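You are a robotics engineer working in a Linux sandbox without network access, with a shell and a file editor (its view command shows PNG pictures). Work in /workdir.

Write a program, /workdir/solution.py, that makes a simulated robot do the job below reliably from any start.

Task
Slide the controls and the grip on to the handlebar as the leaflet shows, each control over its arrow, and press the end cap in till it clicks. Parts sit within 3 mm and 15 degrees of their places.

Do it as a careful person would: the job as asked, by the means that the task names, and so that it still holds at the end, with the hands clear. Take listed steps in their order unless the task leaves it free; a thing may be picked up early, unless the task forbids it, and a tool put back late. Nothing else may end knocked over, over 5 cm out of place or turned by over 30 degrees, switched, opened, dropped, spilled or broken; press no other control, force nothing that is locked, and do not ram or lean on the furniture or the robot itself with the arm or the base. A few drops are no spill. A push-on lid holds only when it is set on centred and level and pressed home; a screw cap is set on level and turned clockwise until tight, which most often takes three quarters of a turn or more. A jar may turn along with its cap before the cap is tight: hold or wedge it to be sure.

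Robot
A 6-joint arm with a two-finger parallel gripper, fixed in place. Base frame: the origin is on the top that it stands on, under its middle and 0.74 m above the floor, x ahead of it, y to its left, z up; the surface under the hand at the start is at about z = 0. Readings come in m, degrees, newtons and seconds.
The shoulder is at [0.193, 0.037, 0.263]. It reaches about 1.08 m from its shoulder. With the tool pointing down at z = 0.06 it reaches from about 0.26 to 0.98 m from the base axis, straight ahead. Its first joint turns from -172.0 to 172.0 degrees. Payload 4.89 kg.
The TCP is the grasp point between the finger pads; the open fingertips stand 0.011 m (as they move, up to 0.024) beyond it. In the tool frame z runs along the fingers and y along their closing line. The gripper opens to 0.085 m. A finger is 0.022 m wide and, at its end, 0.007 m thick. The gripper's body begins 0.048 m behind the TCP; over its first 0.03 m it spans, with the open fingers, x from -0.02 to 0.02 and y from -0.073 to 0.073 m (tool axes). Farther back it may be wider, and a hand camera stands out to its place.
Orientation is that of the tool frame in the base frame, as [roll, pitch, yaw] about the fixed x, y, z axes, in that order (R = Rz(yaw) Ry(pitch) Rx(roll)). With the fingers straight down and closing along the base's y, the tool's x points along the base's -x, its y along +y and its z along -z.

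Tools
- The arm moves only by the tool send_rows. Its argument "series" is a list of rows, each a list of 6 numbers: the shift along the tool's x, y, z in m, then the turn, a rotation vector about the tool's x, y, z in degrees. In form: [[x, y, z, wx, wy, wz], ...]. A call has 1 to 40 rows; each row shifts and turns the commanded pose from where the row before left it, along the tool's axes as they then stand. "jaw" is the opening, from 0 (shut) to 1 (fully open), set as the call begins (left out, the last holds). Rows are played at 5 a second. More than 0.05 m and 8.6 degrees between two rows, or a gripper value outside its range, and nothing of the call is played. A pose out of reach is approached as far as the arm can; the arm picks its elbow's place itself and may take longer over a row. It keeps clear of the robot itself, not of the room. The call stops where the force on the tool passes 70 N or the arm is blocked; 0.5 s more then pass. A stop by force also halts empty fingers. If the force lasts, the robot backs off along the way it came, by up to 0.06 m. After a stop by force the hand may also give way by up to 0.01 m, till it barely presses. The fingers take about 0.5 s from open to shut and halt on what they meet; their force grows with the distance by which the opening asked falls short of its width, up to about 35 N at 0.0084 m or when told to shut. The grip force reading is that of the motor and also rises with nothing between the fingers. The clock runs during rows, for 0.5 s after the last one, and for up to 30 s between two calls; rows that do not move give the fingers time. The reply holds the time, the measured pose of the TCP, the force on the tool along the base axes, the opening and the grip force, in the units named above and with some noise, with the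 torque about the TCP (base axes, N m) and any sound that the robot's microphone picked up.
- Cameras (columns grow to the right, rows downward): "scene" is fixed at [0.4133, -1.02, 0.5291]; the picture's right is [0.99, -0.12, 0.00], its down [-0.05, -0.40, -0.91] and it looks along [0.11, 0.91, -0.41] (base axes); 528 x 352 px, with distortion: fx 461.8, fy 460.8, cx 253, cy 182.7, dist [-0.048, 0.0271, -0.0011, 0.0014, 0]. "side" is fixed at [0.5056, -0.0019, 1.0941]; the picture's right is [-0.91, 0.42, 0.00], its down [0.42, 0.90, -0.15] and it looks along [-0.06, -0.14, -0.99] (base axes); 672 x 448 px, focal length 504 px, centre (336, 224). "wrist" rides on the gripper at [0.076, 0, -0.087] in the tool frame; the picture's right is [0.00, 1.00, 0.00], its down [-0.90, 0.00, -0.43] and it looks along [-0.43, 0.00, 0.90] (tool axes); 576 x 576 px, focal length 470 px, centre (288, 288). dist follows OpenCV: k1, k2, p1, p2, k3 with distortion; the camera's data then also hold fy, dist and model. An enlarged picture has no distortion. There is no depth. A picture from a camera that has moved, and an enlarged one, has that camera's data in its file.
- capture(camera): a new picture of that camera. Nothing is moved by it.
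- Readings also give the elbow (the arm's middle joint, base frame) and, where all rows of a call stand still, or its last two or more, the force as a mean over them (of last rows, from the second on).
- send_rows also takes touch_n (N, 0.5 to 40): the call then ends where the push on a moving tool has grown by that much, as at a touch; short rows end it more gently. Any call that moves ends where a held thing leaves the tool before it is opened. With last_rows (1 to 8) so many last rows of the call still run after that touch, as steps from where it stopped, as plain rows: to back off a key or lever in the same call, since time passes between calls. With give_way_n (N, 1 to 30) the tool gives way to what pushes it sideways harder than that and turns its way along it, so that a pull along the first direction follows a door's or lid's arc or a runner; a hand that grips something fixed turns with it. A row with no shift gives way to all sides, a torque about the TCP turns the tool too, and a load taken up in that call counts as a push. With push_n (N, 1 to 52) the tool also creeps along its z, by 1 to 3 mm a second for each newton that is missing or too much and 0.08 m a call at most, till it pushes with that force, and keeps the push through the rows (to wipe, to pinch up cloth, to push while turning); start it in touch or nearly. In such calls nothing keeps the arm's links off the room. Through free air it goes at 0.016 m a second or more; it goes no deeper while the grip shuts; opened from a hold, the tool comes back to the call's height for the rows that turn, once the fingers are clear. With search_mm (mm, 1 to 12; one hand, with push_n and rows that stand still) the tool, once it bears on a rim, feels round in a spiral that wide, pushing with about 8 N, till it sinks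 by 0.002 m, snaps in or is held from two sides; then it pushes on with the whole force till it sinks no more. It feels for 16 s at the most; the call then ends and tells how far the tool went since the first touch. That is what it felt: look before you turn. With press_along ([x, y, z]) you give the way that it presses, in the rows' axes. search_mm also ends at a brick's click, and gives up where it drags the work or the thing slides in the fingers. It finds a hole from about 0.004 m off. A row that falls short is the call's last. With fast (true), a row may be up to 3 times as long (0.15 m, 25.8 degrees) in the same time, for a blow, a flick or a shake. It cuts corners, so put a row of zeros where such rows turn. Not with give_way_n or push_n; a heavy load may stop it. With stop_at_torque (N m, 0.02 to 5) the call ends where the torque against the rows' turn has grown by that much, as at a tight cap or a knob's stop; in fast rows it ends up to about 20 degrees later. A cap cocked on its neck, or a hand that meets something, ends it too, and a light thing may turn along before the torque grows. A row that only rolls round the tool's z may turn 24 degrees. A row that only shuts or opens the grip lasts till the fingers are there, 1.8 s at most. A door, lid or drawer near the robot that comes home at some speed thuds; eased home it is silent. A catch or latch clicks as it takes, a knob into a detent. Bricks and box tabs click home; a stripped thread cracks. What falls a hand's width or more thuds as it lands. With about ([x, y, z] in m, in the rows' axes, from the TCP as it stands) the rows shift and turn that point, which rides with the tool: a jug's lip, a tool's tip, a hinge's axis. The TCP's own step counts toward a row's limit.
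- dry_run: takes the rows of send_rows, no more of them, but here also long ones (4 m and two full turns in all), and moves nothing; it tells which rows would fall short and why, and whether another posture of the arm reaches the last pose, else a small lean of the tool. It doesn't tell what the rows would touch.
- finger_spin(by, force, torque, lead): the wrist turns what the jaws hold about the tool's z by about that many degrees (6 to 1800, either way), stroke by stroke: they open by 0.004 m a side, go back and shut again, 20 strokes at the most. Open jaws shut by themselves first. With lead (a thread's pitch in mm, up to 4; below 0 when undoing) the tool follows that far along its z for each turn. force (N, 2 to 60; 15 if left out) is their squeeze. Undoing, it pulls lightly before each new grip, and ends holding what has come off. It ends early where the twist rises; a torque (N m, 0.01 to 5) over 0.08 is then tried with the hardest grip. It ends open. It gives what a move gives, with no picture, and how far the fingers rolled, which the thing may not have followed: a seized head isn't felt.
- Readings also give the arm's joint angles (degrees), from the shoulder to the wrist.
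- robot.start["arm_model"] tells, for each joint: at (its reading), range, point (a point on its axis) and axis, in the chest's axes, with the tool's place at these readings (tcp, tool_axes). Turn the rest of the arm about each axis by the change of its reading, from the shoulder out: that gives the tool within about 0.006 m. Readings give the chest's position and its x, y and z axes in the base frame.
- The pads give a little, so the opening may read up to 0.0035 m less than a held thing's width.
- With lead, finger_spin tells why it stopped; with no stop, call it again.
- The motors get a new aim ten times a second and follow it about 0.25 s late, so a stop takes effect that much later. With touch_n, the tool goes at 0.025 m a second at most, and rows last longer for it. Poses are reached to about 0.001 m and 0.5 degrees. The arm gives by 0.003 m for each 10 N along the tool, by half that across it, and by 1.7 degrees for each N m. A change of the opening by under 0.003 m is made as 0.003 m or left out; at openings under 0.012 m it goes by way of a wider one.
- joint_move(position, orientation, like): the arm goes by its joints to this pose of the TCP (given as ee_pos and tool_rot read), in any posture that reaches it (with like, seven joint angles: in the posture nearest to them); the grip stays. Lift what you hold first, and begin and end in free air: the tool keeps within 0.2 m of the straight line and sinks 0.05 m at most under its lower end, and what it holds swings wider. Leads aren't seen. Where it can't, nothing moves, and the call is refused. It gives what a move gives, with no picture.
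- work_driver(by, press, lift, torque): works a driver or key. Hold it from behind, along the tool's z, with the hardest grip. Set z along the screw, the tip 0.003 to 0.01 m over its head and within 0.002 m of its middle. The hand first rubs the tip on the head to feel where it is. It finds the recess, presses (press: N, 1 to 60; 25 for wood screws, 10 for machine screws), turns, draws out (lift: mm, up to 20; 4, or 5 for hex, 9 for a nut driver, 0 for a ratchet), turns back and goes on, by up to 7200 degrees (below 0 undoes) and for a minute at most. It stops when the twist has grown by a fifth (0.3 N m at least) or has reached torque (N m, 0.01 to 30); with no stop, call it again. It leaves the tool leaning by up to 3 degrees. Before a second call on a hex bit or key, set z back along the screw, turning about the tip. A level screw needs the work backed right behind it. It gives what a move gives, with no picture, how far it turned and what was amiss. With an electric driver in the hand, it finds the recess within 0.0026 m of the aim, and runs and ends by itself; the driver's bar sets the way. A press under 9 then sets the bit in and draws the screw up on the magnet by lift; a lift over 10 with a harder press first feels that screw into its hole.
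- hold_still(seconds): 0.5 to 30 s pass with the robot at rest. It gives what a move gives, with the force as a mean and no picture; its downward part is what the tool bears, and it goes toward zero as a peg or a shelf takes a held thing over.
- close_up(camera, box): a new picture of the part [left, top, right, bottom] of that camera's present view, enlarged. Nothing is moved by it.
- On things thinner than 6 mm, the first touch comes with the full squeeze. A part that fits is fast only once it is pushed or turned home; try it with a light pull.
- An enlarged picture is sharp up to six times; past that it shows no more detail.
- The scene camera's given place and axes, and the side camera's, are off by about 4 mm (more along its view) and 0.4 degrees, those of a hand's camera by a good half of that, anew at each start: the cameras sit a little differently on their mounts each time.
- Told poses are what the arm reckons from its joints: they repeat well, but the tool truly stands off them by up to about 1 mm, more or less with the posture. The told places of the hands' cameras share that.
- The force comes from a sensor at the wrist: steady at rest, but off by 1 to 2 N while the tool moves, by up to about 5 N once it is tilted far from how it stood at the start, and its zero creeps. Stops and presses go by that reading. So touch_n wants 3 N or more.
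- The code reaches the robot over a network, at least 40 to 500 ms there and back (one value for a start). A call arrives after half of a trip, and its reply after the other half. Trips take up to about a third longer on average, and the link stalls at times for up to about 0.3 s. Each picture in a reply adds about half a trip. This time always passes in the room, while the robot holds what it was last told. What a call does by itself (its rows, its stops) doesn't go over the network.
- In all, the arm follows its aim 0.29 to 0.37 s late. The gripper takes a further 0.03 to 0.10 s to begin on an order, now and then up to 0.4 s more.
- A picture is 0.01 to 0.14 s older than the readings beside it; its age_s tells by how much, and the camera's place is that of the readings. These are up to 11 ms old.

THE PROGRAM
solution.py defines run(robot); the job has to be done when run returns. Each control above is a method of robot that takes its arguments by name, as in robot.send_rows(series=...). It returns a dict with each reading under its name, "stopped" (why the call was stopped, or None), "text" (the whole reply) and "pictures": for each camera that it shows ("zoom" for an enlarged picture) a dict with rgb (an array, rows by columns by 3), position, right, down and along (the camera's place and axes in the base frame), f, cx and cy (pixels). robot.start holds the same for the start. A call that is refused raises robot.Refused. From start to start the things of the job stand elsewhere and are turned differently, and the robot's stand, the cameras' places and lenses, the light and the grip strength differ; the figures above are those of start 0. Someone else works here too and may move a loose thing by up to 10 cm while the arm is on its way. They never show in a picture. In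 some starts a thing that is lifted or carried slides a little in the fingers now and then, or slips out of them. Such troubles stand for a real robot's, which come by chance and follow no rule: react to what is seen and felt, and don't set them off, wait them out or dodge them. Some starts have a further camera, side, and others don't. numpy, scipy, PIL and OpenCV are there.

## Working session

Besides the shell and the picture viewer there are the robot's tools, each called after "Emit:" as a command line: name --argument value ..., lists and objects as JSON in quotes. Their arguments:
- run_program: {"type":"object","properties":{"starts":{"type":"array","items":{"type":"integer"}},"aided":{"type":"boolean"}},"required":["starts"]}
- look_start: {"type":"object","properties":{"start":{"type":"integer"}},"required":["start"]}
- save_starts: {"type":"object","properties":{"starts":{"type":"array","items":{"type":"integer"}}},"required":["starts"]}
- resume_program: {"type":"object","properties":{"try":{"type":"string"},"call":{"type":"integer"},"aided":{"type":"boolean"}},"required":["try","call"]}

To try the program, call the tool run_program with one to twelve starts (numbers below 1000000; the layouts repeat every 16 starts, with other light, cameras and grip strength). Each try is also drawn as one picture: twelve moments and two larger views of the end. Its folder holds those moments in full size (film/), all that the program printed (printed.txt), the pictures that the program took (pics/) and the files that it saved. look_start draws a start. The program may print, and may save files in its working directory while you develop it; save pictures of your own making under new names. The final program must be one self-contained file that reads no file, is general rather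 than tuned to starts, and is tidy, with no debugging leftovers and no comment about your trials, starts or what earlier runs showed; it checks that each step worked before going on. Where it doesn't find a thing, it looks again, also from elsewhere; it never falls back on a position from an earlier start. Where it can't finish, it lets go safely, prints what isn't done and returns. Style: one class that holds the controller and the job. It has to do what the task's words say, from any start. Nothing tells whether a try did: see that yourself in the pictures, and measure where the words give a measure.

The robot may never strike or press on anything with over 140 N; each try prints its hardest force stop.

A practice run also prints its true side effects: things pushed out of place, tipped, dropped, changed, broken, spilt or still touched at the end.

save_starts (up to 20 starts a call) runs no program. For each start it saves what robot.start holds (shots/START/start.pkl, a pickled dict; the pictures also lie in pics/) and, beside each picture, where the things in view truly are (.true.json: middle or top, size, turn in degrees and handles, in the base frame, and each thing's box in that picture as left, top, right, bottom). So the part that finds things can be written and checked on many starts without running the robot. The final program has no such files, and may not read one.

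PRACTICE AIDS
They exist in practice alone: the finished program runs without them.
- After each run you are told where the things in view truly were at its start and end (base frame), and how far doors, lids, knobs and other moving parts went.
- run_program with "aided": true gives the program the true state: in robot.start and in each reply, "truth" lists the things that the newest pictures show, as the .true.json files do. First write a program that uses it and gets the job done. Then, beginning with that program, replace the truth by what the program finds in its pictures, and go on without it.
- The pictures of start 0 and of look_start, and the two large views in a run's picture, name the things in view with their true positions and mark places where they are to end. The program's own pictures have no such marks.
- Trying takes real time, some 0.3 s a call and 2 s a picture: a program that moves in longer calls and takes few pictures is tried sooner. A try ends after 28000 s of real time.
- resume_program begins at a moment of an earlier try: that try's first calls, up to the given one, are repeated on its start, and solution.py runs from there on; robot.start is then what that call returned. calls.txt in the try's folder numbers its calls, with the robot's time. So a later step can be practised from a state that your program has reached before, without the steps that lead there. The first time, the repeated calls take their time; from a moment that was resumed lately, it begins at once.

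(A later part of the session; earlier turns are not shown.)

```bash
cd /workdir; sed -n 1,420p src/e_job.py
```

```text
    # ---- finding the parts

    def forget(self, name):
        self.loose.pop(name, None)
        self.merits.pop(name, None)

    def spot_parts(self, view):
        """Bring what is known of the loose parts in line with an overview, the best matches first."""
        names = [name for name in ORDER if name not in self.fitted]
        self.mask(view, *names)
        for name, pose in list(self.loose.items()):
            in_sight, right = showing(SHAPES[name], pose, view)
            if in_sight > 0.75 and right < 0.35:
                self.forget(name)
            elif right > 0.35 and self.merits[name] > SURE:
                names.remove(name)
        self.mask(view, *names, None).hidden |= self.off_bench(view)

        def match(name, place, rests, doubt):
            merit, pose = find_part(name, view, place, self.floor(place), rests)[0]
            middle = apply(pose, SHAPES[name].middle)
            doubt += 0.12 * sum(n == name and norm(lead - middle) < 0.03 for n, lead in self.false_leads)
            return merit - doubt, name, pose

        patches = [(name, place) for name in names for colour in MARKS[name] for place in blobs(view, colour)]
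        matches = [match(name, place, RESTS[name][:1], 0) for name, place in patches]
        self.claim(view, names, matches, SURE)
        matches += [match(name, place, RESTS[name][1:], 0.04) for name, place in patches
                    if name in names and not sample(view.hidden, project(view, place[None])[0])[0]]
        self.claim(view, names, matches, 0.4)

    def claim(self, view, names, matches, enough):
        """Give each of the names its best match that no better one overlaps, and strike it off."""
        for merit, name, pose in sorted(matches, key=lambda match: -match[0]):
            canvas = draw(SHAPES[name], pose, view)[0]
            if merit > enough and name in names and np.mean(view.hidden[(canvas > 0) & (canvas != GREY)]) < 0.4:
                names.remove(name)
                view.hidden |= grown(canvas * (canvas != GREY), 0.004 * view.f)
                middle = apply(pose, SHAPES[name].middle)
                rivals = [n for n, other in self.loose.items()
                          if n == name or norm(apply(other, SHAPES[n].middle) - middle) < 0.025]
                if all(merit > self.merits[n] for n in rivals):
                    for rival in rivals:
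                        self.forget(rival)
                    self.loose[name], self.merits[name] = pose, merit

    def survey(self, first=()):
        """Look over the bench, from one place after another, until all the loose parts are known for sure."""
        places = [(-0.17, 0, 0), (0.2, -0.03, 0), (0, -0.2, 10), (0.05, 0.1, 20), (-0.3, -0.1, 15), (0.35, 0.05, 20),
                  (0.3, -0.25, 10)]
        self.survey_count += 1
        rounds = [(point, 5) for point in first] + [(apply(self.kit, (x, y, 0.02)), slant) for x, y, slant in places]
        for point, slant in rounds:
            if all(name in self.fitted or self.merits.get(name, 0) > SURE for name in ORDER):
                return
            try:
                self.look_from(point, 0.48, slant + 8 * (self.survey_count % 3 - 1))
            except RuntimeError:
                continue
            self.spot_parts(self.picture())

    def locate(self, name):
        """Find a loose part and measure it; gives whether it was found.  A place that doesn't hold up is given up."""
        if name not in self.loose:
            self.survey(self.last_held_at)
        try:
            if name in self.loose:
                self.look_again(name)
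            if name in self.loose:
                self.measure(name)
        except RuntimeError:
            if name in self.loose:
                self.false_leads.append((name, self.middle(name)))
            self.forget(name)
            raise
        return name in self.loose

    def middle(self, name):
        return apply(self.loose[name], SHAPES[name].middle)

    def look_again(self, name):
        """Look down on a loose part, and search for whatever isn't where it was."""
        point = self.middle(name)
        self.look_from(point, 0.3, 10, without=name)
        self.spot_parts(self.picture())
        if len(self.loose) + len(self.fitted) < len(ORDER):
            self.survey([point])
        if name in self.loose and (norm(self.middle(name) - point) > 0.02 or not self.in_view(point)):
            self.look_from(self.middle(name), 0.3, 10, without=name)

    def measure(self, name):
        """Measure where and how the part under the camera lies, from there and from two sides."""
        point, size = self.middle(name), 2 * SHAPES[name].radius + 0.065
        views = [self.mask(self.picture(point, size), name)]
        matches = find_part(name, views[0], point, self.floor(point), RESTS[name])
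        if matches[0][0] < 0.4:
            raise RuntimeError("it isn't where it was")
        point, used = apply(matches[0][1], SHAPES[name].middle), []
        for _ in range(2):
            used.append(self.look_from(point, 0.28, 44, used, without=name))
            views.append(self.mask(self.picture(point, size), name))
        pose, share = self.best_fit(name, views, matches)
        if share < 0.5 - 0.04 * min(3, self.attempts[name, "outline"]):
            self.attempts[name, "outline"] += 1
            raise RuntimeError("its outline doesn't fit")
        self.loose[name] = ribs_on_top(pose, views) if name == "throttle" else pose
        self.merits[name] = max(share, SURE + 0.01)

    def in_view(self, point):
        local = apply(inv(self.tool @ self.lens), point)
        return local[2] < 0.43 and angle(local, UP) < 10

    def best_fit(self, name, views, matches):
        """Refine the ways of lying that all views agree with best, level and askew, and keep the best fit."""
        shape, starts, fits = SHAPES[name], [], []
        ranked = sorted(((merit + sum(best_near(shape, pose, view, 10)[0] for view in views[1:]), pose)
                         for merit, pose in matches if merit > matches[0][0] - 0.3), key=lambda match: -match[0])
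        for merit, pose in ranked:
            apart = [angle(pose[:3, 2], other[:3, 2]) if name in ROUND else norm(step_between(pose, other)[3:])
                     for other in starts]
            if merit > ranked[0][0] - 0.35 and len(starts) < 5 and min(apart, default=180) > 28:
                starts.append(pose)
        for tip in [(0, 0)] + [20 * turn(z=a)[:2, 0] for a in range(0, 360, 90)]:
            for pose in starts:
                pivot = frame(apply(pose, shape.middle), self.kit[:3, :3])
                pose, share, _ = refine(shape, pivot @ turn(*tip) @ inv(pivot) @ pose, views,
                                        (15, 15, 12, 20, 20, 20), (9, 6, 4, 2.5, 1.5, 1, 0.7))
                skin = apply(pose, shape.skin)
                afloat = abs(np.min(skin[:, 2] - self.floor(skin, -2 * MM)))
                fits.append((pose, share - 25 * max(0, afloat - 2 * MM) - 0.03 * (pose[2, 2] < 0.85)))
            if max(share for _, share in fits) > 0.85:
                break
        pose, share = max(fits, key=lambda fit: fit[1])
        if angle(pose[:3, 2], UP) < 7:
            middle = apply(pose, shape.middle)
            level = resting(shape, UP, heading(pose[:3, 0]), middle, self.floor(middle))
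            level, level_share, _ = refine(shape, level, views, (3, 3, 0.7, 0.01, 0.01, 5), (2.5, 1.5, 1, 0.7))
            if level_share > share - 0.07:
                return level, level_share
        return pose, share

    def check_hold(self):
        """Make sure that the part is still in the fingers and measure how it sits there."""
        if not self.holding():
            raise RuntimeError("it isn't in the fingers as it should be")
        held, shape = self.held, SHAPES[self.held.name]
        view = self.picture(apply(self.tool @ held.pose, shape.middle), 2 * shape.radius + 0.025)
        if held.name in RIMS and angle((inv(held.pose) @ self.lens)[:3, 3], UP) < 60:
            pose, share = fit_rims(RIMS[held.name], view.tool @ held.pose, view)
            share -= 0.15
        else:
            pose, share = fit_held(held.name, view.tool @ held.pose, view, self.reply["opening"])
        if share < 0.45:
            raise RuntimeError("its outline in the fingers doesn't fit")
        if held.name in ROUND:
            pose = pose @ turn(z=heading((inv(pose) @ view.tool)[:3, 1]) - 90 * np.sign(held.pose[1, 1]))
        held.pose = inv(view.tool) @ pose

    # ---- planning

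    def seat(self, name):
        height, azimuth = SEATS[name]
        return self.stand @ frame(height * MM * UP) @ turn(z=azimuth)

    def way_out(self, tool, opening, things):
        """A pose to which the open hand can draw straight back, or None."""
        back = -tool[:3, 2]
        for length, way in itertools.product((0.06, 0.1), (back, UP, back * (1, 1, 0.3))):
            clear = frame(length * way / norm(way)) @ tool
            if self.clearance(joints_for(clear), opening, things) > 0.008 \
                    and self.free_line(tool, clear, opening, things):
                return clear
        return None

    def plan_mount(self, name, hold, width, margin=1.2 * MM, yaws=None):
        """How to take a part, held thus, down the bar, and how far above its seat to let it go."""
        things, opening, best = self.things(name), width + 0.008, None
        drops, least = np.arange(0, 0.02 + 0.012 * (margin < 0.002), 0.002), min(margin + MM, 2.2 * MM)
        for yaw in yaws or range(0, 360, 30 if name in ROUND else 360):
            seat = self.seat(name) @ turn(z=yaw)
            tool = seat @ inv(hold)
            over = raised(tool, BAR_TOP + 0.02 - seat[2, 3])
            joints = joints_for(over)
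            if tool[2, 0] < -0.35 or tool[2, 2] > -0.25 or joints is None or joints_for(tool) is None:
                continue
            cost = 0.02 * angle(tool[:3, 2], -UP) + 0.15 * max(0, abs(joints[4] - 90) - 45) \
                + 0.1 * max(0, abs(joints[5]) - 130) + 0.1 * max(0, 45 - joints[2]) + 0.002 * abs(joints[5])
            if best and cost > best.cost:
                continue
            cost += 0.3 * max(0, 18 - self.clearance(joints, opening, things) / MM)
            drop = next((drop for drop in drops
                         if self.clearance(joints_for(raised(tool, drop)), opening, things) > least), None)
            if drop is None or not self.free_line(raised(tool, drop + 0.008), over, opening, things, margin):
                continue
            gap = self.clearance(joints_for(raised(tool, drop + 0.008)), opening, things)
            cost += 0.35 * drop / MM + 0.8 * max(0, 7 - gap / MM)
            if best is None or cost < best.cost:
                if self.way_off(name, raised(tool, drop), hold, opening) is not None:
                    best = SimpleNamespace(cost=cost, yaw=yaw, seat=seat, tool=tool, over=over, drop=drop,
                                           opening=opening)
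        return best

    def way_off(self, name, tool, hold, opening):
        """A pose to which the open hand can draw back from a part on the bar, or None."""
        things = self.things(name, tool @ hold, -2.5 * MM)
        away, over = self.way_out(tool, opening, things), raised(tool, max(0.03, BAR_TOP + 0.03 - (tool @ hold)[2, 3]))
        return over if away is None and self.free_line(tool, over, opening, things) else away

    def plan_turn(self, name, pose):
        """How to grip a part on the bar and turn it towards its arrow; None if there's no room."""
        error = 0 if name in ROUND else heading((inv(pose) @ self.seat(name))[:3, 0])
        others, lift = self.things(name), MM if name in self.settled else 1.5 * MM
        ranked = sorted(grasps(name), key=lambda grasp: off_axis(grasp[0]) - min(bearing(*grasp), 20))
        for share, (where, grasp) in itertools.product((1, 0.6, 0.3), ranked):
            for twin in [twin for twin in twins(name, pose) if twin[2, 2] > 0]:
                tool, opening = twin @ grasp, where.width + 0.008
                if tool[2, 0] < -0.2 or tool[2, 2] > -0.25 or bearing(where, grasp) < 5:
                    continue
                way = [raised(twin, lift) @ turn(z=yaw) @ grasp
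                       for yaw in np.linspace(0, share * error, int(abs(share * error) / 4) + 2)]
                if all(self.clearance(joints_for(at), opening, others) > 1.5 * MM for at in [tool] + way[::-1]):
                    near = self.way_off(name, tool, inv(grasp), opening)
                    if near is not None and self.way_off(name, way[-1], inv(grasp), opening) is not None:
                        end = way[-1]
                        while (end @ inv(grasp))[2, 3] > SEATS[name][0] * MM + MM and share == 1 \
                                and self.clearance(joints_for(raised(end, -MM)), opening, others) > 2 * MM:
                            end = raised(end, -MM)
                        return SimpleNamespace(tool=tool, near=near, way=way, end=end, hold=inv(grasp),
                                               width=where.width, opening=opening)
        return None

    def plan_nudge(self, name, pose):
        """How the shut fingers push a control round towards its arrow; None if there's no room."""
        error = heading((inv(pose) @ self.seat(name))[:3, 0])
        sense, others, things = np.sign(error), self.things(name), self.things(name, pose)
        for share, touch in itertools.product((1, 0.6, 0.3), nudges(name, sense) if name in CONTROLS else []):
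            yaws = np.linspace(-6 * sense, share * error, int(abs(error) / 3) + 3)
            way = [pose @ turn(z=yaw) @ touch for yaw in yaws]
            if all(self.clearance(joints_for(at), 0, others) > 2 * MM for at in way):
                if (near := self.way_out(way[0], 0, things)) is not None:
                    return SimpleNamespace(near=near, way=way, touch=touch, sense=sense)
        return None

    def picks(self, name, pose, costs):
        """The free ways to pick up a part that lies at this pose, best first.

        costs maps the numbers of the grasps that will do to what they cost later on.
        """
        shape, queue = SHAPES[name], []
        for twin, (number, cost) in itertools.product(twins(name, pose), costs.items()):
            where, grasp = grasps(name)[number]
            tool = twin @ grasp
            if tool[2, 2] < -0.4:
                cost += 0.01 * angle(tool[:3, 2], -UP) + 3 * self.attempts[name, number] \
                    + 5 * self.missed_widths[name, where.width]
                queue += [(cost + tight - min(bearing(where, grasp), 20), len(queue) + k, None,
                           SimpleNamespace(cost=cost + tight, part=twin, tool=tool, where=where, width=where.width,
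                                           number=number, opening=min(where.width + slack, OPEN), slack=slack))
                          for k, (slack, tight) in enumerate(((0.016, 0), (0.009, 0.5), (0.0055, 3)))]
        others, things = self.things(name), self.things(name, pose)
        heapq.heapify(queue)
        while queue:
            _, number, lifted, pick = heapq.heappop(queue)
            if not lifted:
                full = bearing(pick.where, inv(pick.part) @ pick.tool)
                tips = apply(pick.tool, np.concatenate([hand_at(round(w, 3)).tips for w in (pick.width, pick.opening)]))
                pick.tool = raised(pick.tool, max(0, np.max(self.floor(tips, pick.slack / 4) + 0.002 - tips[:, 2])))
                length = bearing(pick.where, inv(pick.part) @ pick.tool)
                if length > min(5.5, 0.6 * full):
                    pick.cost -= min(length, 20)
                    heapq.heappush(queue, (pick.cost, number, True, pick))
                continue
            joints = joints_for(pick.tool)
            if min(self.clearance(joints, pick.width, others), self.clearance(joints, pick.opening, things)) > 1.2 * MM:
                pick.near, pick.hold = self.way_out(pick.tool, pick.opening, things), inv(pick.tool) @ pick.part
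                core = apply(pick.hold, 0.8 * shape.skin[::6] + 0.2 * shape.middle)
                for pick.lifted in (raised(pick.tool, 0.05), pick.near) if pick.near is not None else ():
                    if self.free_line(raised(pick.tool, 0.003), pick.lifted, pick.width, others, load=core):
                        yield pick
                        break

    def free_places(self, name, near):
        """Level places with room round them, within easy reach and well in from the table's edge, the nearest first."""
        things = self.things(name)
        grid = apply(self.kit, [(x, y, 0) for x in np.arange(-0.33, 0.42, 0.03) for y in np.arange(-0.31, 0.1, 0.03)])
        span = SHAPES[name].radius + 0.012
        grid[:, 2] = self.floor(grid)
        room = cKDTree(things.points[:, :2]).query(grid[:, :2])[0] - span
        good = (self.floor(grid, span) == self.floor(grid, -span)) & (grid[:, 2] < 0.015) & (room > 0.03) \
            & (self.room_gaps(grid + 0.15 * UP) > 0.12)
        cost = norm(grid - near, axis=1) + 4 * np.maximum(0, 0.1 - room) \
            + 3 * np.maximum(0, np.abs(norm(grid - SHOULDER * (1, 1, 0), axis=1) - 0.56) - 0.08) \
            + 2 * np.maximum(0, -0.2 - apply(inv(self.kit), grid)[:, 1])
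        places = []
        for place in grid[good][np.argsort(cost[good])]:
            if all(norm(place - other) > 0.1 for other in places):
                places.append(place)
        return places[:4]

    def plan_put(self, name, hold, width, targets):
        """How to set a part, held thus, down at the first of these poses that the hand can manage."""
        things = self.things(name)
        for target, drop in itertools.product(targets, (0, 0.003)):
            tool = raised(target, drop) @ inv(hold)
            if tool[2, 2] < -0.35 and self.clearance(joints_for(tool), width + 0.01, things) > 1.2 * MM \
                    and self.free_line(tool, raised(tool, 0.05), width, things, MM):
                away = self.way_out(raised(tool, MM), width + 0.01, self.things(name, target, -2.5 * MM))
                if away is not None:
                    return SimpleNamespace(target=target, tool=tool, away=away, opening=width + 0.01)
        return None

    def moves(self, name, pose, targets):
        """The picks from which the part, lying at this pose, can be set down at one of the targets."""
        costs = {}
        for number, (where, grasp) in enumerate(grasps(name) if targets else []):
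            tool = targets[0] @ grasp
            lowest = apply(tool, hand_at(round(where.width + 0.01, 3)).points)[:, 2].min()
            if tool[2, 2] < -0.35 and lowest > apply(targets[0], SHAPES[name].corners)[:, 2].min() - 0.003:
                costs[number] = off_axis(where)
        for pick in itertools.islice(self.picks(name, pose, costs), 60):
            if self.plan_put(name, pick.hold, pick.width, targets):
                yield pick

    def plan_detour(self, name, costs, places, upright):
        """For a part that can't be stood up at once: a pick, and ways to lay it down from which that can be done."""
        pose, stages, fallback = self.loose[name], [upright], None
        present = min(RESTS[name], key=lambda up: angle(up, twins(name, pose)[0][2, :3]))
        nearer = [up for up in RESTS[name] + [TIPPING] if 0 < angle(up, UP) < angle(present, UP) - 25]

        def onward(target):
            ways = [self.picks(name, target, costs)] + [self.moves(name, target, stage) for stage in stages]
            return any(itertools.chain(*ways))

        for up in nearer + [present]:
            targets = [resting(SHAPES[name], up, yaw, place, place[2]) for place in places for yaw in range(0, 360, 30)]
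            untried = list(targets)
            for pick in itertools.islice(self.moves(name, pose, targets), 6):
                fallback = fallback or (pick, targets)
                while put := self.plan_put(name, pick.hold, pick.width, untried):
                    if up == TIPPING or onward(put.target):
                        return pick, [put.target] + targets
                    untried = [target for target in untried if target is not put.target]
            stages.append(targets)
        return fallback or (None, None)

    def plan_rake(self, name):
        """For a part that is hemmed in: how the shut fingers get behind it and push it into the open."""
        pose, middle = self.loose[name], self.middle(name)
        skin, others, things = apply(pose, SHAPES[name].skin[::3]), self.things(name), self.things(name, pose)
        foot, tips = skin[:, 2].min(), hand_at(0).tips

        def room(shift):
            moved = skin + shift
            if np.any(self.floor(moved) > np.maximum(moved[:, 2], self.floor(skin)) + MM):
                return -1.0
            return min(others.tree.query(moved)[0].min(), self.room_gaps(moved * (1, 1, 0) + 0.12 * UP).min(),
                       box_gaps(apply(inv(self.kit @ LEAFLET_POSE), moved), LEAFLET).min())

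        shifts = [0.07 * turn(z=azimuth)[:3, 0] for azimuth in range(0, 360, 20)]
        least = min(room(0), 0.004) - MM
        shifts = [shift for shift in shifts if min(room(k * shift) for k in (0.1, 0.3, 0.6, 1)) > least]
        shifts.sort(key=room, reverse=True)
        for shift, lean, azimuth in itertools.product(shifts, (0, 30, 50, 65), range(0, 360, 30)):
            tool = hand_axes(azimuth, lean)
            tool[:3, 3] = np.r_[middle[:2], foot + 0.003 - apply(tool, tips)[:, 2].min()]
            tool[:2, 3] -= fingertip(0) * tool[:2, 2]
            starts = (frame(-k * shift) @ tool for k in np.arange(0.3, 1.1, 0.1))
            start = next((at for at in starts if self.clearance(joints_for(at), 0, things) > 2 * MM), None)
            if start is not None and self.free_line(start, frame(0.6 * shift) @ tool, 0, others):
                if (near := self.way_out(start, 0, things)) is not None:
                    return SimpleNamespace(near=near, start=start, end=frame(0.6 * shift) @ tool, shift=shift)
        raise RuntimeError("the hand can't get at it")

    def plan(self, name):
        """Choose a pick, and the poses to set the part down at if it can't go to the bar from that pick."""
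        pose, shape = self.loose[name], SHAPES[name]
        mounts = {number: self.plan_mount(name, inv(grasp), where.width, 5.5 * MM)
                  for number, (where, grasp) in enumerate(grasps(name))
                  if fit_for_bar(name, where, grasp)}
        costs = {number: mount.cost + off_axis(grasps(name)[number][0]) for number, mount in mounts.items() if mount}
        if not costs:
            raise RuntimeError("the hand can't take it down the bar")
        ideal = min(cost - min(bearing(*grasps(name)[number]), 20) for number, cost in costs.items())
        direct = next(self.picks(name, pose, costs), None)
        if direct and direct.cost < ideal + 8:
            return direct, None
        places = self.free_places(name, pose[:3, 3])
        upright = []
        for place, yaw in itertools.product(places, range(0, 360, 360 if name in ROUND else 20)):
            target = resting(shape, UP, yaw, place, place[2])
            then = next(self.picks(name, target, costs), None)
            if then and (direct is None or then.cost < direct.cost - 5):
                upright += [(then.cost + 0.01 * len(upright), twin) for twin in twins(name, target) if twin[2, 2] > 0]
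        upright = [target for _, target in sorted(upright, key=lambda pair: pair[0])]
        pick = next(self.moves(name, pose, upright), None)
        if pick:
            return pick, upright
        return (direct, None) if direct else self.plan_detour(name, costs, places[:3], upright)

    # ---- handling

    def take(self, name, pick):
        """Shut the fingers on the part, after a last look from close by."""
        shape = FACES[name]
        self.set_jaw(pick.opening)
        self.travel(pick.near)
        view = self.mask(self.picture(apply(pick.part, shape.middle), 2 * shape.radius + 0.03), name)
        pose, share, _ = refine(shape, pick.part, [view], (3, 3, 0.15, 0.2, 0.2, 0.2 if name in ROUND else 4),
                                (3, 2, 1.2, 0.8))
        if share < 0.4 or norm(pose[:3, 3] - pick.part[:3, 3]) > 0.005:
            raise RuntimeError("it isn't where it was")
        pick.tool = pose @ inv(pick.hold)
        self.shut_on(name, pick)

    def shut_on(self, name, pick):
        """Bring the open fingers round the part and shut them; the rubber grip is only squeezed part of the way."""
        tool = pick.tool
        if self.slide(tool @ twist(0.6 * step_between(tool, pick.near))) or self.slide(tool, 0.004, touch_n=6):
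            self.slide(pick.near)
```

```bash
cd /workdir; sed -n 420,812p src/e_job.py
```

```text
            self.slide(pick.near)
            raise RuntimeError("the fingers met something")
        self.set_jaw(FIRM if name == "grip" else 0)
        width = self.reply["opening"]
        if not (FIRM + 0.002 if name == "grip" else pick.width - 0.003) < width < pick.width + 0.003:
            self.missed_widths[name, pick.width] += 1
            self.set_jaw(pick.opening)
            self.slide(pick.near)
            raise RuntimeError("the fingers didn't shut on it")
        self.held = SimpleNamespace(name=name, pose=pick.hold, width=pick.width,
                                    least=max(width - 0.003, (width + self.jaw) / 2))
        self.held.pose = inv(self.tool) @ tool @ pick.hold

    def pick_up(self, name, pick):
        lift = frame((pick.lifted - pick.tool)[:3, 3])
        self.take(name, pick)
        self.forget(name)
        self.slide(lift @ self.asked, 0.01)
        self.check_hold()

    def rake(self, name):
        """Push a loose part to where there is more room round it."""
        rake = self.plan_rake(name)
        self.set_jaw(0)
        self.travel(rake.near)
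        if self.slide(rake.start, 0.004, touch_n=4):
            raise RuntimeError("the fingers met something")
        self.slide(rake.end, 0.004, touch_n=6)
        self.slide(frame(-0.1 * rake.shift) @ self.asked)
        self.loose[name] = frame(rake.shift + (self.tool - rake.end)[:3, 3] * (1, 1, 0)) @ self.loose[name]

    def holding(self):
        return self.held is not None and self.held.least < self.reply["opening"] < self.held.width + 0.004

    def release(self):
        """Take the hand to be empty.  A part that has left it unasked may have knocked the controls round."""
        self.stack_in_doubt |= self.held is not None and not self.holding()
        self.held = None

    def let_go(self, opening, away):
        """Open the fingers and draw them back by this shift."""
        self.release()
        self.set_jaw(opening)
        self.slide(frame(away) @ self.asked, 0.01)

    def put_down(self, targets=None):
        """Set the held part down, at one of these poses or else wherever there is room, and let go."""
        held, shape = self.held, SHAPES[self.held.name]
        now = self.tool @ held.pose
        anywhere = [resting(shape, up, heading(now[:3, 0]) + yaw, place, place[2])
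                    for up in (UP, now[2, :3], -held.pose[2, :3]) for place in self.free_places(held.name, now[:3, 3])
                    for yaw in sorted(range(-180, 180, 30), key=abs)]
        put = self.plan_put(held.name, held.pose, held.width, (targets or []) + anywhere)
        if put is None:
            raise RuntimeError("there is no room to set it down")
        self.travel(raised(put.tool, 0.05))
        if not self.slide(raised(put.tool, 0.012), 0.012):
            self.slide(raised(put.tool, -0.0007), 0.001, touch_n=3.5)
        if self.holding():
            self.loose[held.name], self.merits[held.name] = put.target, SURE + 0.01
        self.let_go(put.opening, (put.away - put.tool)[:3, 3])

    def beside(self, over):
        """A pose near this one from which the camera sees the bar's end past the fingers and the part."""
        view = SimpleNamespace(pose=self.lens, f=self.focal, centre=self.pixels / 2)
        size = (self.pixels,) * 2
        covered = grown(draw(hand_at(round(self.held.width, 3)).shape, np.eye(4), view, size)[0]
                        | draw(SHAPES[self.held.name], self.held.pose, view, size)[0], 25)
        things, load = self.things(), self.load()
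        shifts = [distance * turn(z=azimuth)[:3, 0] + height * UP for height in (0, 0.04)
                  for distance in (0.04, 0.05, 0.06, 0.07, 0.085) for azimuth in range(0, 360, 20)]
        for margin, shift in itertools.product((0.012, 0.004), shifts):
            tool = frame(shift) @ over
            rim = project(view, apply(inv(tool) @ self.stand, BORE.corners))[0]
            if not sample(covered, rim, 1).any() \
                    and self.clearance(joints_for(tool), self.held.width, things, load) > margin:
                return tool
        raise RuntimeError("the bar's end can't be seen past it")

    def sight_bar(self):
        """Measure the bar's end and shift the stand, with what is on it, to suit."""
        view = self.picture(apply(self.stand, BAR_TOP * UP), 0.055)
        fits = [refine(BORE, self.stand @ frame((x, y, 0)), [view], (5, 5, 0.3, 0.01, 0.01, 0.01), (3, 2, 1, 0.5))[:2]
                for x, y in itertools.product((0, -0.006, 0.006), repeat=2)]
        stand, share = max(fits, key=lambda fit: fit[1])
        if share < 0.6:
            self.stand_in_doubt = True
            raise RuntimeError("the bar's end isn't where it was")
        self.shift_stand(stand)

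    def side_push(self, unloaded):
        return (np.array(self.reply["contact_force"]) - unloaded) * (1, 1, 0)

    def thread(self, mount, unloaded):
        """Start the part on the bar by light pecks, following the push of its chamfer; gives whether that is over."""
        entry = raised(mount.tool, BAR_TOP - mount.seat[2, 3])
        for offset in [0 * UP] + [1.8 * MM * turn(z=azimuth)[:3, 0] for azimuth in (0, 180, 90, 270)]:
            aim, height = frame(offset) @ entry, 0.0045
            self.slide(raised(aim, height), 0.006)
            for _ in range(5):
                stopped = self.follow([raised(aim, h) for h in np.arange(height, -0.008, -0.0007)], touch_n=3.5)
                before, height = height, self.tool[2, 3] - entry[2, 3] + 0.0007
                if not stopped or height < -0.0045 or not self.holding():
                    return True
                push = self.side_push(unloaded)
                aim = frame((self.tool - aim)[:3, 3] * (1, 1, 0)) @ aim
                if norm(push) > 0.55:
                    aim = frame(0.6 * MM * push / norm(push)) @ aim
                elif height > before - 0.0005:
                    break
        return False

    def thread_grip(self, mount, offset):
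        """Stand the grip on the bar's end, let it spring round and push it on; the bar inside then keeps it round."""
        entry = frame(offset) @ raised(mount.tool, BAR_TOP - mount.seat[2, 3])
        self.slide(raised(entry, 0.0045), 0.006)
        self.slide(raised(entry, -0.003), 0.0007, touch_n=3)
        self.set_jaw(EASED)
        pushed = raised(entry, self.tool[2, 3] - entry[2, 3] - 0.009)
        for _ in range(3):
            if not self.slide(pushed, 0.001):
                break
        self.set_jaw(FIRM)
        if self.reply["opening"] < 0.029:
            self.held.pose = inv(self.tool) @ entry @ self.held.pose
            return False
        self.set_jaw(EASED)
        return True

    def lower(self, level, unloaded):
        """Guide the held part down the bar till the tool is at this level, giving way where the bar pushes it."""
        stops = 0
        while self.holding() and stops < 5 and (left := self.asked[2, 3] - level) > 0.0005:
            start = frame(np.clip(self.side_push(unloaded) / 7000, -MM, MM)) @ self.asked
            if left > 0.006:
                stopped = self.slide(raised(start, -min(left - 0.004, 0.025)), 0.003, touch_n=5)
            else:
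                stopped = self.slide(raised(start, -left), 0.001, touch_n=4)
            stuck = stopped and start[2, 3] - self.tool[2, 3] < 0.005
            stops = stops + 1 + 2 * (left < 0.006) if stuck else 0

    def mount(self):
        """Take the held part to the bar, thread it on, guide it down and let go."""
        name = self.held.name
        mount = self.plan_mount(name, self.held.pose, self.held.width)
        for nudge in (0, 1, -1):
            if mount is None:
                raise RuntimeError("it sits too awkwardly in the fingers")
            self.travel(self.beside(mount.over))
            self.sight_bar()
            self.check_hold()
            mount = self.plan_mount(name, self.held.pose, self.held.width, yaws=[mount.yaw])
            if mount is None:
                continue
            self.slide(mount.over)
            unloaded = self.feel()
            self.fitted[name] = mount.seat
            if name == "grip":
                threaded = self.thread_grip(mount, nudge * MM * mount.tool[:3, 0])
            else:
                threaded = self.thread(mount, unloaded)
            if threaded:
                self.lower(mount.tool[2, 3] + mount.drop, unloaded)
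                depth = BAR_TOP - (self.tool @ self.held.pose)[2, 3]
                if name == "grip" and depth < 0.05:
                    self.uncock_grip()
                    return
                if not self.holding() or depth > min(0.03, (BAR_TOP - mount.seat[2, 3]) / 2):
                    self.leave_on_bar(mount.opening)
                    return
            self.slide(mount.over)
            del self.fitted[name]
        raise RuntimeError("it won't go on to the bar")

    def leave_on_bar(self, opening):
        away = self.way_off(self.held.name, self.tool, self.held.pose, opening)
        self.let_go(opening, -0.06 * self.tool[:3, 2] if away is None else (away - self.tool)[:3, 3])

    def over_bar(self, height, azimuths):
        """Bring the hand upright over the bar, turned to the nearest of these azimuths that is free; gives its pose."""
        things = self.things()
        options = [frame(apply(self.stand, height * UP)) @ hand_axes(azimuth, 0) for azimuth in azimuths]
        options = [tool for tool in options if self.clearance(joints_for(tool), self.jaw, things) > 0.012]
        if not options:
            raise RuntimeError("the hand can't get over it")
        tool = min(options, key=lambda tool: np.abs(joints_for(tool) - self.joints).max())
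        self.travel(tool)
        return tool

    def uncock_grip(self):
        """Free the grip where it has tipped and jammed on the bar: close in on it across the way that it was held."""
        print("grip: it has jammed part of the way on")
        self.fitted["grip"], across = self.tool @ self.held.pose, heading(self.tool[:3, 1])
        self.leave_on_bar(0.06)
        tool = self.over_bar(self.fitted["grip"][2, 3] + RING_HEIGHTS["grip"] * MM + 0.06, (across, across + 180))
        if not self.slide(raised(tool, -0.06), 0.004, touch_n=4):
            for opening in (0.046, 0.04, 0.034, 0.06):
                self.set_jaw(opening)
        self.slide(tool)

    def side_views(self, name, height, size, spread=40):
        """Two views of the bar at this height, from either side of where the part is to point."""
        point, views, used = apply(self.stand, height * UP), [], []
        for side in (-spread, spread):
            prefer = None if name in ROUND else heading(self.seat(name)[:3, 0]) + side
            used.append(self.look_from(point, 0.28, 52, used, prefer, name))
            views.append(self.mask_stack(self.picture(point, size), name))
        return views

    def inspect(self, name):
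        """Look for a part on the bar; gives whether it is seen.  Perched on the bar's end, it counts as loose."""
        seat, shape = self.seat(name), SHAPES[name]
        height = seat[2, 3] + shape.middle[2] + 0.01
        views = self.side_views(name, height, 0.16)
        fits = [fit_on_bar(name, seat, views)]
        if fits[0][1] < 0.65:
            if name in self.settled:
                views += self.side_views(name, height, 0.16, 110)
                places = [(0, 0, 0)]
            else:
                views += self.side_views(name, 0.2, 0.2) if name != "cap" else []
                places = [(0, 0, z) for z in np.arange(0, BAR_TOP - seat[2, 3] - 0.002, 0.006)]
                places += itertools.product(*[(-0.01, -0.005, 0, 0.005, 0.01)] * 2, [BAR_TOP + 0.0001 - seat[2, 3]])
            starts = [frame(place) @ seat @ turn(z=yaw) for place in places
                      for yaw in range(0, 360, 360 if name in ROUND else 15)]
            starts.sort(key=lambda start: -sum(sorted(showing(shape, start, view)[1] for view in views)[-2:]))
            fits += [fit_on_bar(name, start, views) for start in starts[:5]]
        pose, share = max(fits, key=lambda fit: fit[1])
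        if name not in self.settled:
            self.fitted.pop(name, None)
        if share > 0.55 and pose[2, 3] < BAR_TOP - 0.003:
            self.fitted[name] = pose
        elif share > 0.55:
            self.loose[name], self.merits[name] = pose, 1.0
        return share > 0.55

    def seated(self, name):
        """Whether the part was last seen close enough to its place."""
        error = inv(self.seat(name)) @ self.fitted[name]
        return error[2, 3] < 2.6 * MM and (name in ROUND or abs(heading(error[:3, 0])) < 8)

    def reseat(self, name, nudge_first=False):
        """Bring a part that is on the bar to its place, by gripping it or by nudging it as there is room."""
        pose = self.fitted[name]
        pose = frame(np.r_[self.stand[:2, 3], pose[2, 3]]) @ turn(z=heading(pose[:3, 0]))
        means = [(self.plan_turn, self.grip_and_turn), (self.plan_nudge, self.nudge)]
        for planner, act in reversed(means) if nudge_first else means:
            if plan := planner(name, pose):
                act(name, plan)
                return
        raise RuntimeError("the hand can't get at it on the bar")

    def grip_and_turn(self, name, plan):
        """Lift a part off the one below, turn it and guide it down again."""
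        self.set_jaw(plan.opening)
        self.travel(plan.near)
        unloaded = self.feel()
        self.shut_on(name, plan)
        if not self.follow(plan.way, touch_n=12):
            self.lower(plan.end[2, 3], unloaded)
        self.fitted[name] = self.tool @ self.held.pose
        self.leave_on_bar(plan.opening)

    def nudge(self, name, plan):
        """Push a control round on the bar with the shut fingers."""
        self.set_jaw(0)
        self.travel(plan.near)
        if self.slide(plan.way[0], 0.004, touch_n=5):
            self.slide(plan.near)
            raise RuntimeError("the fingers met something")
        self.follow(plan.way[1:], touch_n=8)
        self.fitted[name] = self.tool @ inv(plan.touch)
        self.slide(self.fitted[name] @ turn(z=-4 * plan.sense) @ plan.touch)

    def straighten(self, rounds):
        """Look at the controls on the bar and turn back any that is off its arrow; gives those not seen in place.

        A control takes those above it along as it turns, so the lowest comes first.
        """
        self.stack_in_doubt, turns = False, collections.Counter()
        controls = doubtful = [name for name in CONTROLS if name in self.settled]
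        for left in range(rounds, -1, -1):
            try:
                self.recover()
                doubtful = [name for name in controls if not (self.inspect(name) and self.seated(name))]
                off = [name for name in doubtful if not self.seated(name)]
                if not off or not left:
                    break
                name = min(off, key=lambda name: turns[name] // 3)
                turns[name] += 1
                print(f"{name}: it has been turned off its arrow")
                self.reseat(name, nudge_first=turns[name] % 3 > 0)
            except self.troubles as error:
                print(f"controls: {error}")
        return doubtful

    def press_cap(self):
        """Push the end cap home with the shut fingers, harder each time until it clicks."""
        self.set_jaw(0)
        top = self.fitted["cap"][2, 3] + RING_HEIGHTS["cap"] * MM
        tool = self.over_bar(top + fingertip(0) + 0.02, range(0, 360, 30))
        self.slide(raised(tool, -0.025), 0.002, touch_n=4)
        for force in (16, 26, 38):
            self.send([STILL] * 12, push_n=force)
            if self.clicked:
                break
        self.presses += 1
        self.slide(raised(self.asked, 0.05))
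        self.asked = self.tool

    def fetch(self, name):
        """Take a loose part to the bar or, where no grip on it allows that, set it down in a better way."""
        pick, targets = self.plan(name)
        if pick is None:
            self.rake(name)
            return
        self.attempts[name, pick.number] += 1
        self.pick_up(name, pick)
        if targets:
            self.put_down(targets)
        else:
            self.mount()

    def fit(self, name):
        """Get one part on to its seat, and see that it is there."""
        reason, misses = "it doesn't stay at its place", 0
        for _ in range(30):
            try:
                self.recover()
                if name in self.fitted or not self.locate(name):
                    self.inspect(name)
                if name in self.loose:
                    if self.stack_in_doubt:
                        self.straighten(4)
                    self.fetch(name)
                elif name not in self.fitted:
                    reason, misses = "it isn't to be seen", misses + 1
                    self.stand_in_doubt, self.false_leads = misses % 3 == 2, []
                    if misses > 7:
                        break
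                elif name == "cap" and (self.presses < (1 if self.clicked else 2) or not self.seated(name)):
                    self.press_cap()
                elif self.seated(name):
                    self.settled.add(name)
                    return
                else:
                    self.reseat(name)
            except self.troubles as error:
                reason = error
                print(f"{name}: {error}")
        raise RuntimeError(f"the {name} isn't at its place: {reason}")

    def recover(self):
        """Get the hand clear and, after a setback, set down what it still holds."""
        if self.held:
            self.last_held_at = [self.tool[:3, 3] * (1, 1, 0) + 0.02 * UP]
        if not self.holding():
            self.release()
        self.back_off()
        if self.held:
            self.put_down()
        if self.stand_in_doubt:
            self.check_stand()

    def give_up(self):
        """Leave the hand empty and clear; with no better place, what it holds goes straight down."""
        try:
            self.recover()
        except self.troubles:
            if self.holding():
                self.slide(raised(self.tool, -self.tool[2, 3]), 0.004, touch_n=4)
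                self.let_go(self.held.width + 0.012, 0.08 * UP)

    def run(self):
        """Fit the parts in the leaflet's order, then see to it that the controls are still over their arrows."""
        try:
            self.find_stand()
            self.survey()
            for name in ORDER:
                self.fit(name)
            if doubtful := self.straighten(18):
                raise RuntimeError(f"not seen over their arrows: {', '.join(doubtful)}")
        except self.troubles as error:
            missing = ", ".join(name for name in ORDER if name not in self.fitted)
            print(f"Not done: {error}; not on the bar: {missing or 'nothing'}")
            if self.kit is not None:
                self.give_up()
        else:
            print("All parts are at their places" + ("." if self.clicked else ", but the cap wasn't heard to click."))


def run(robot):
    HandlebarFitter(robot).run()
```

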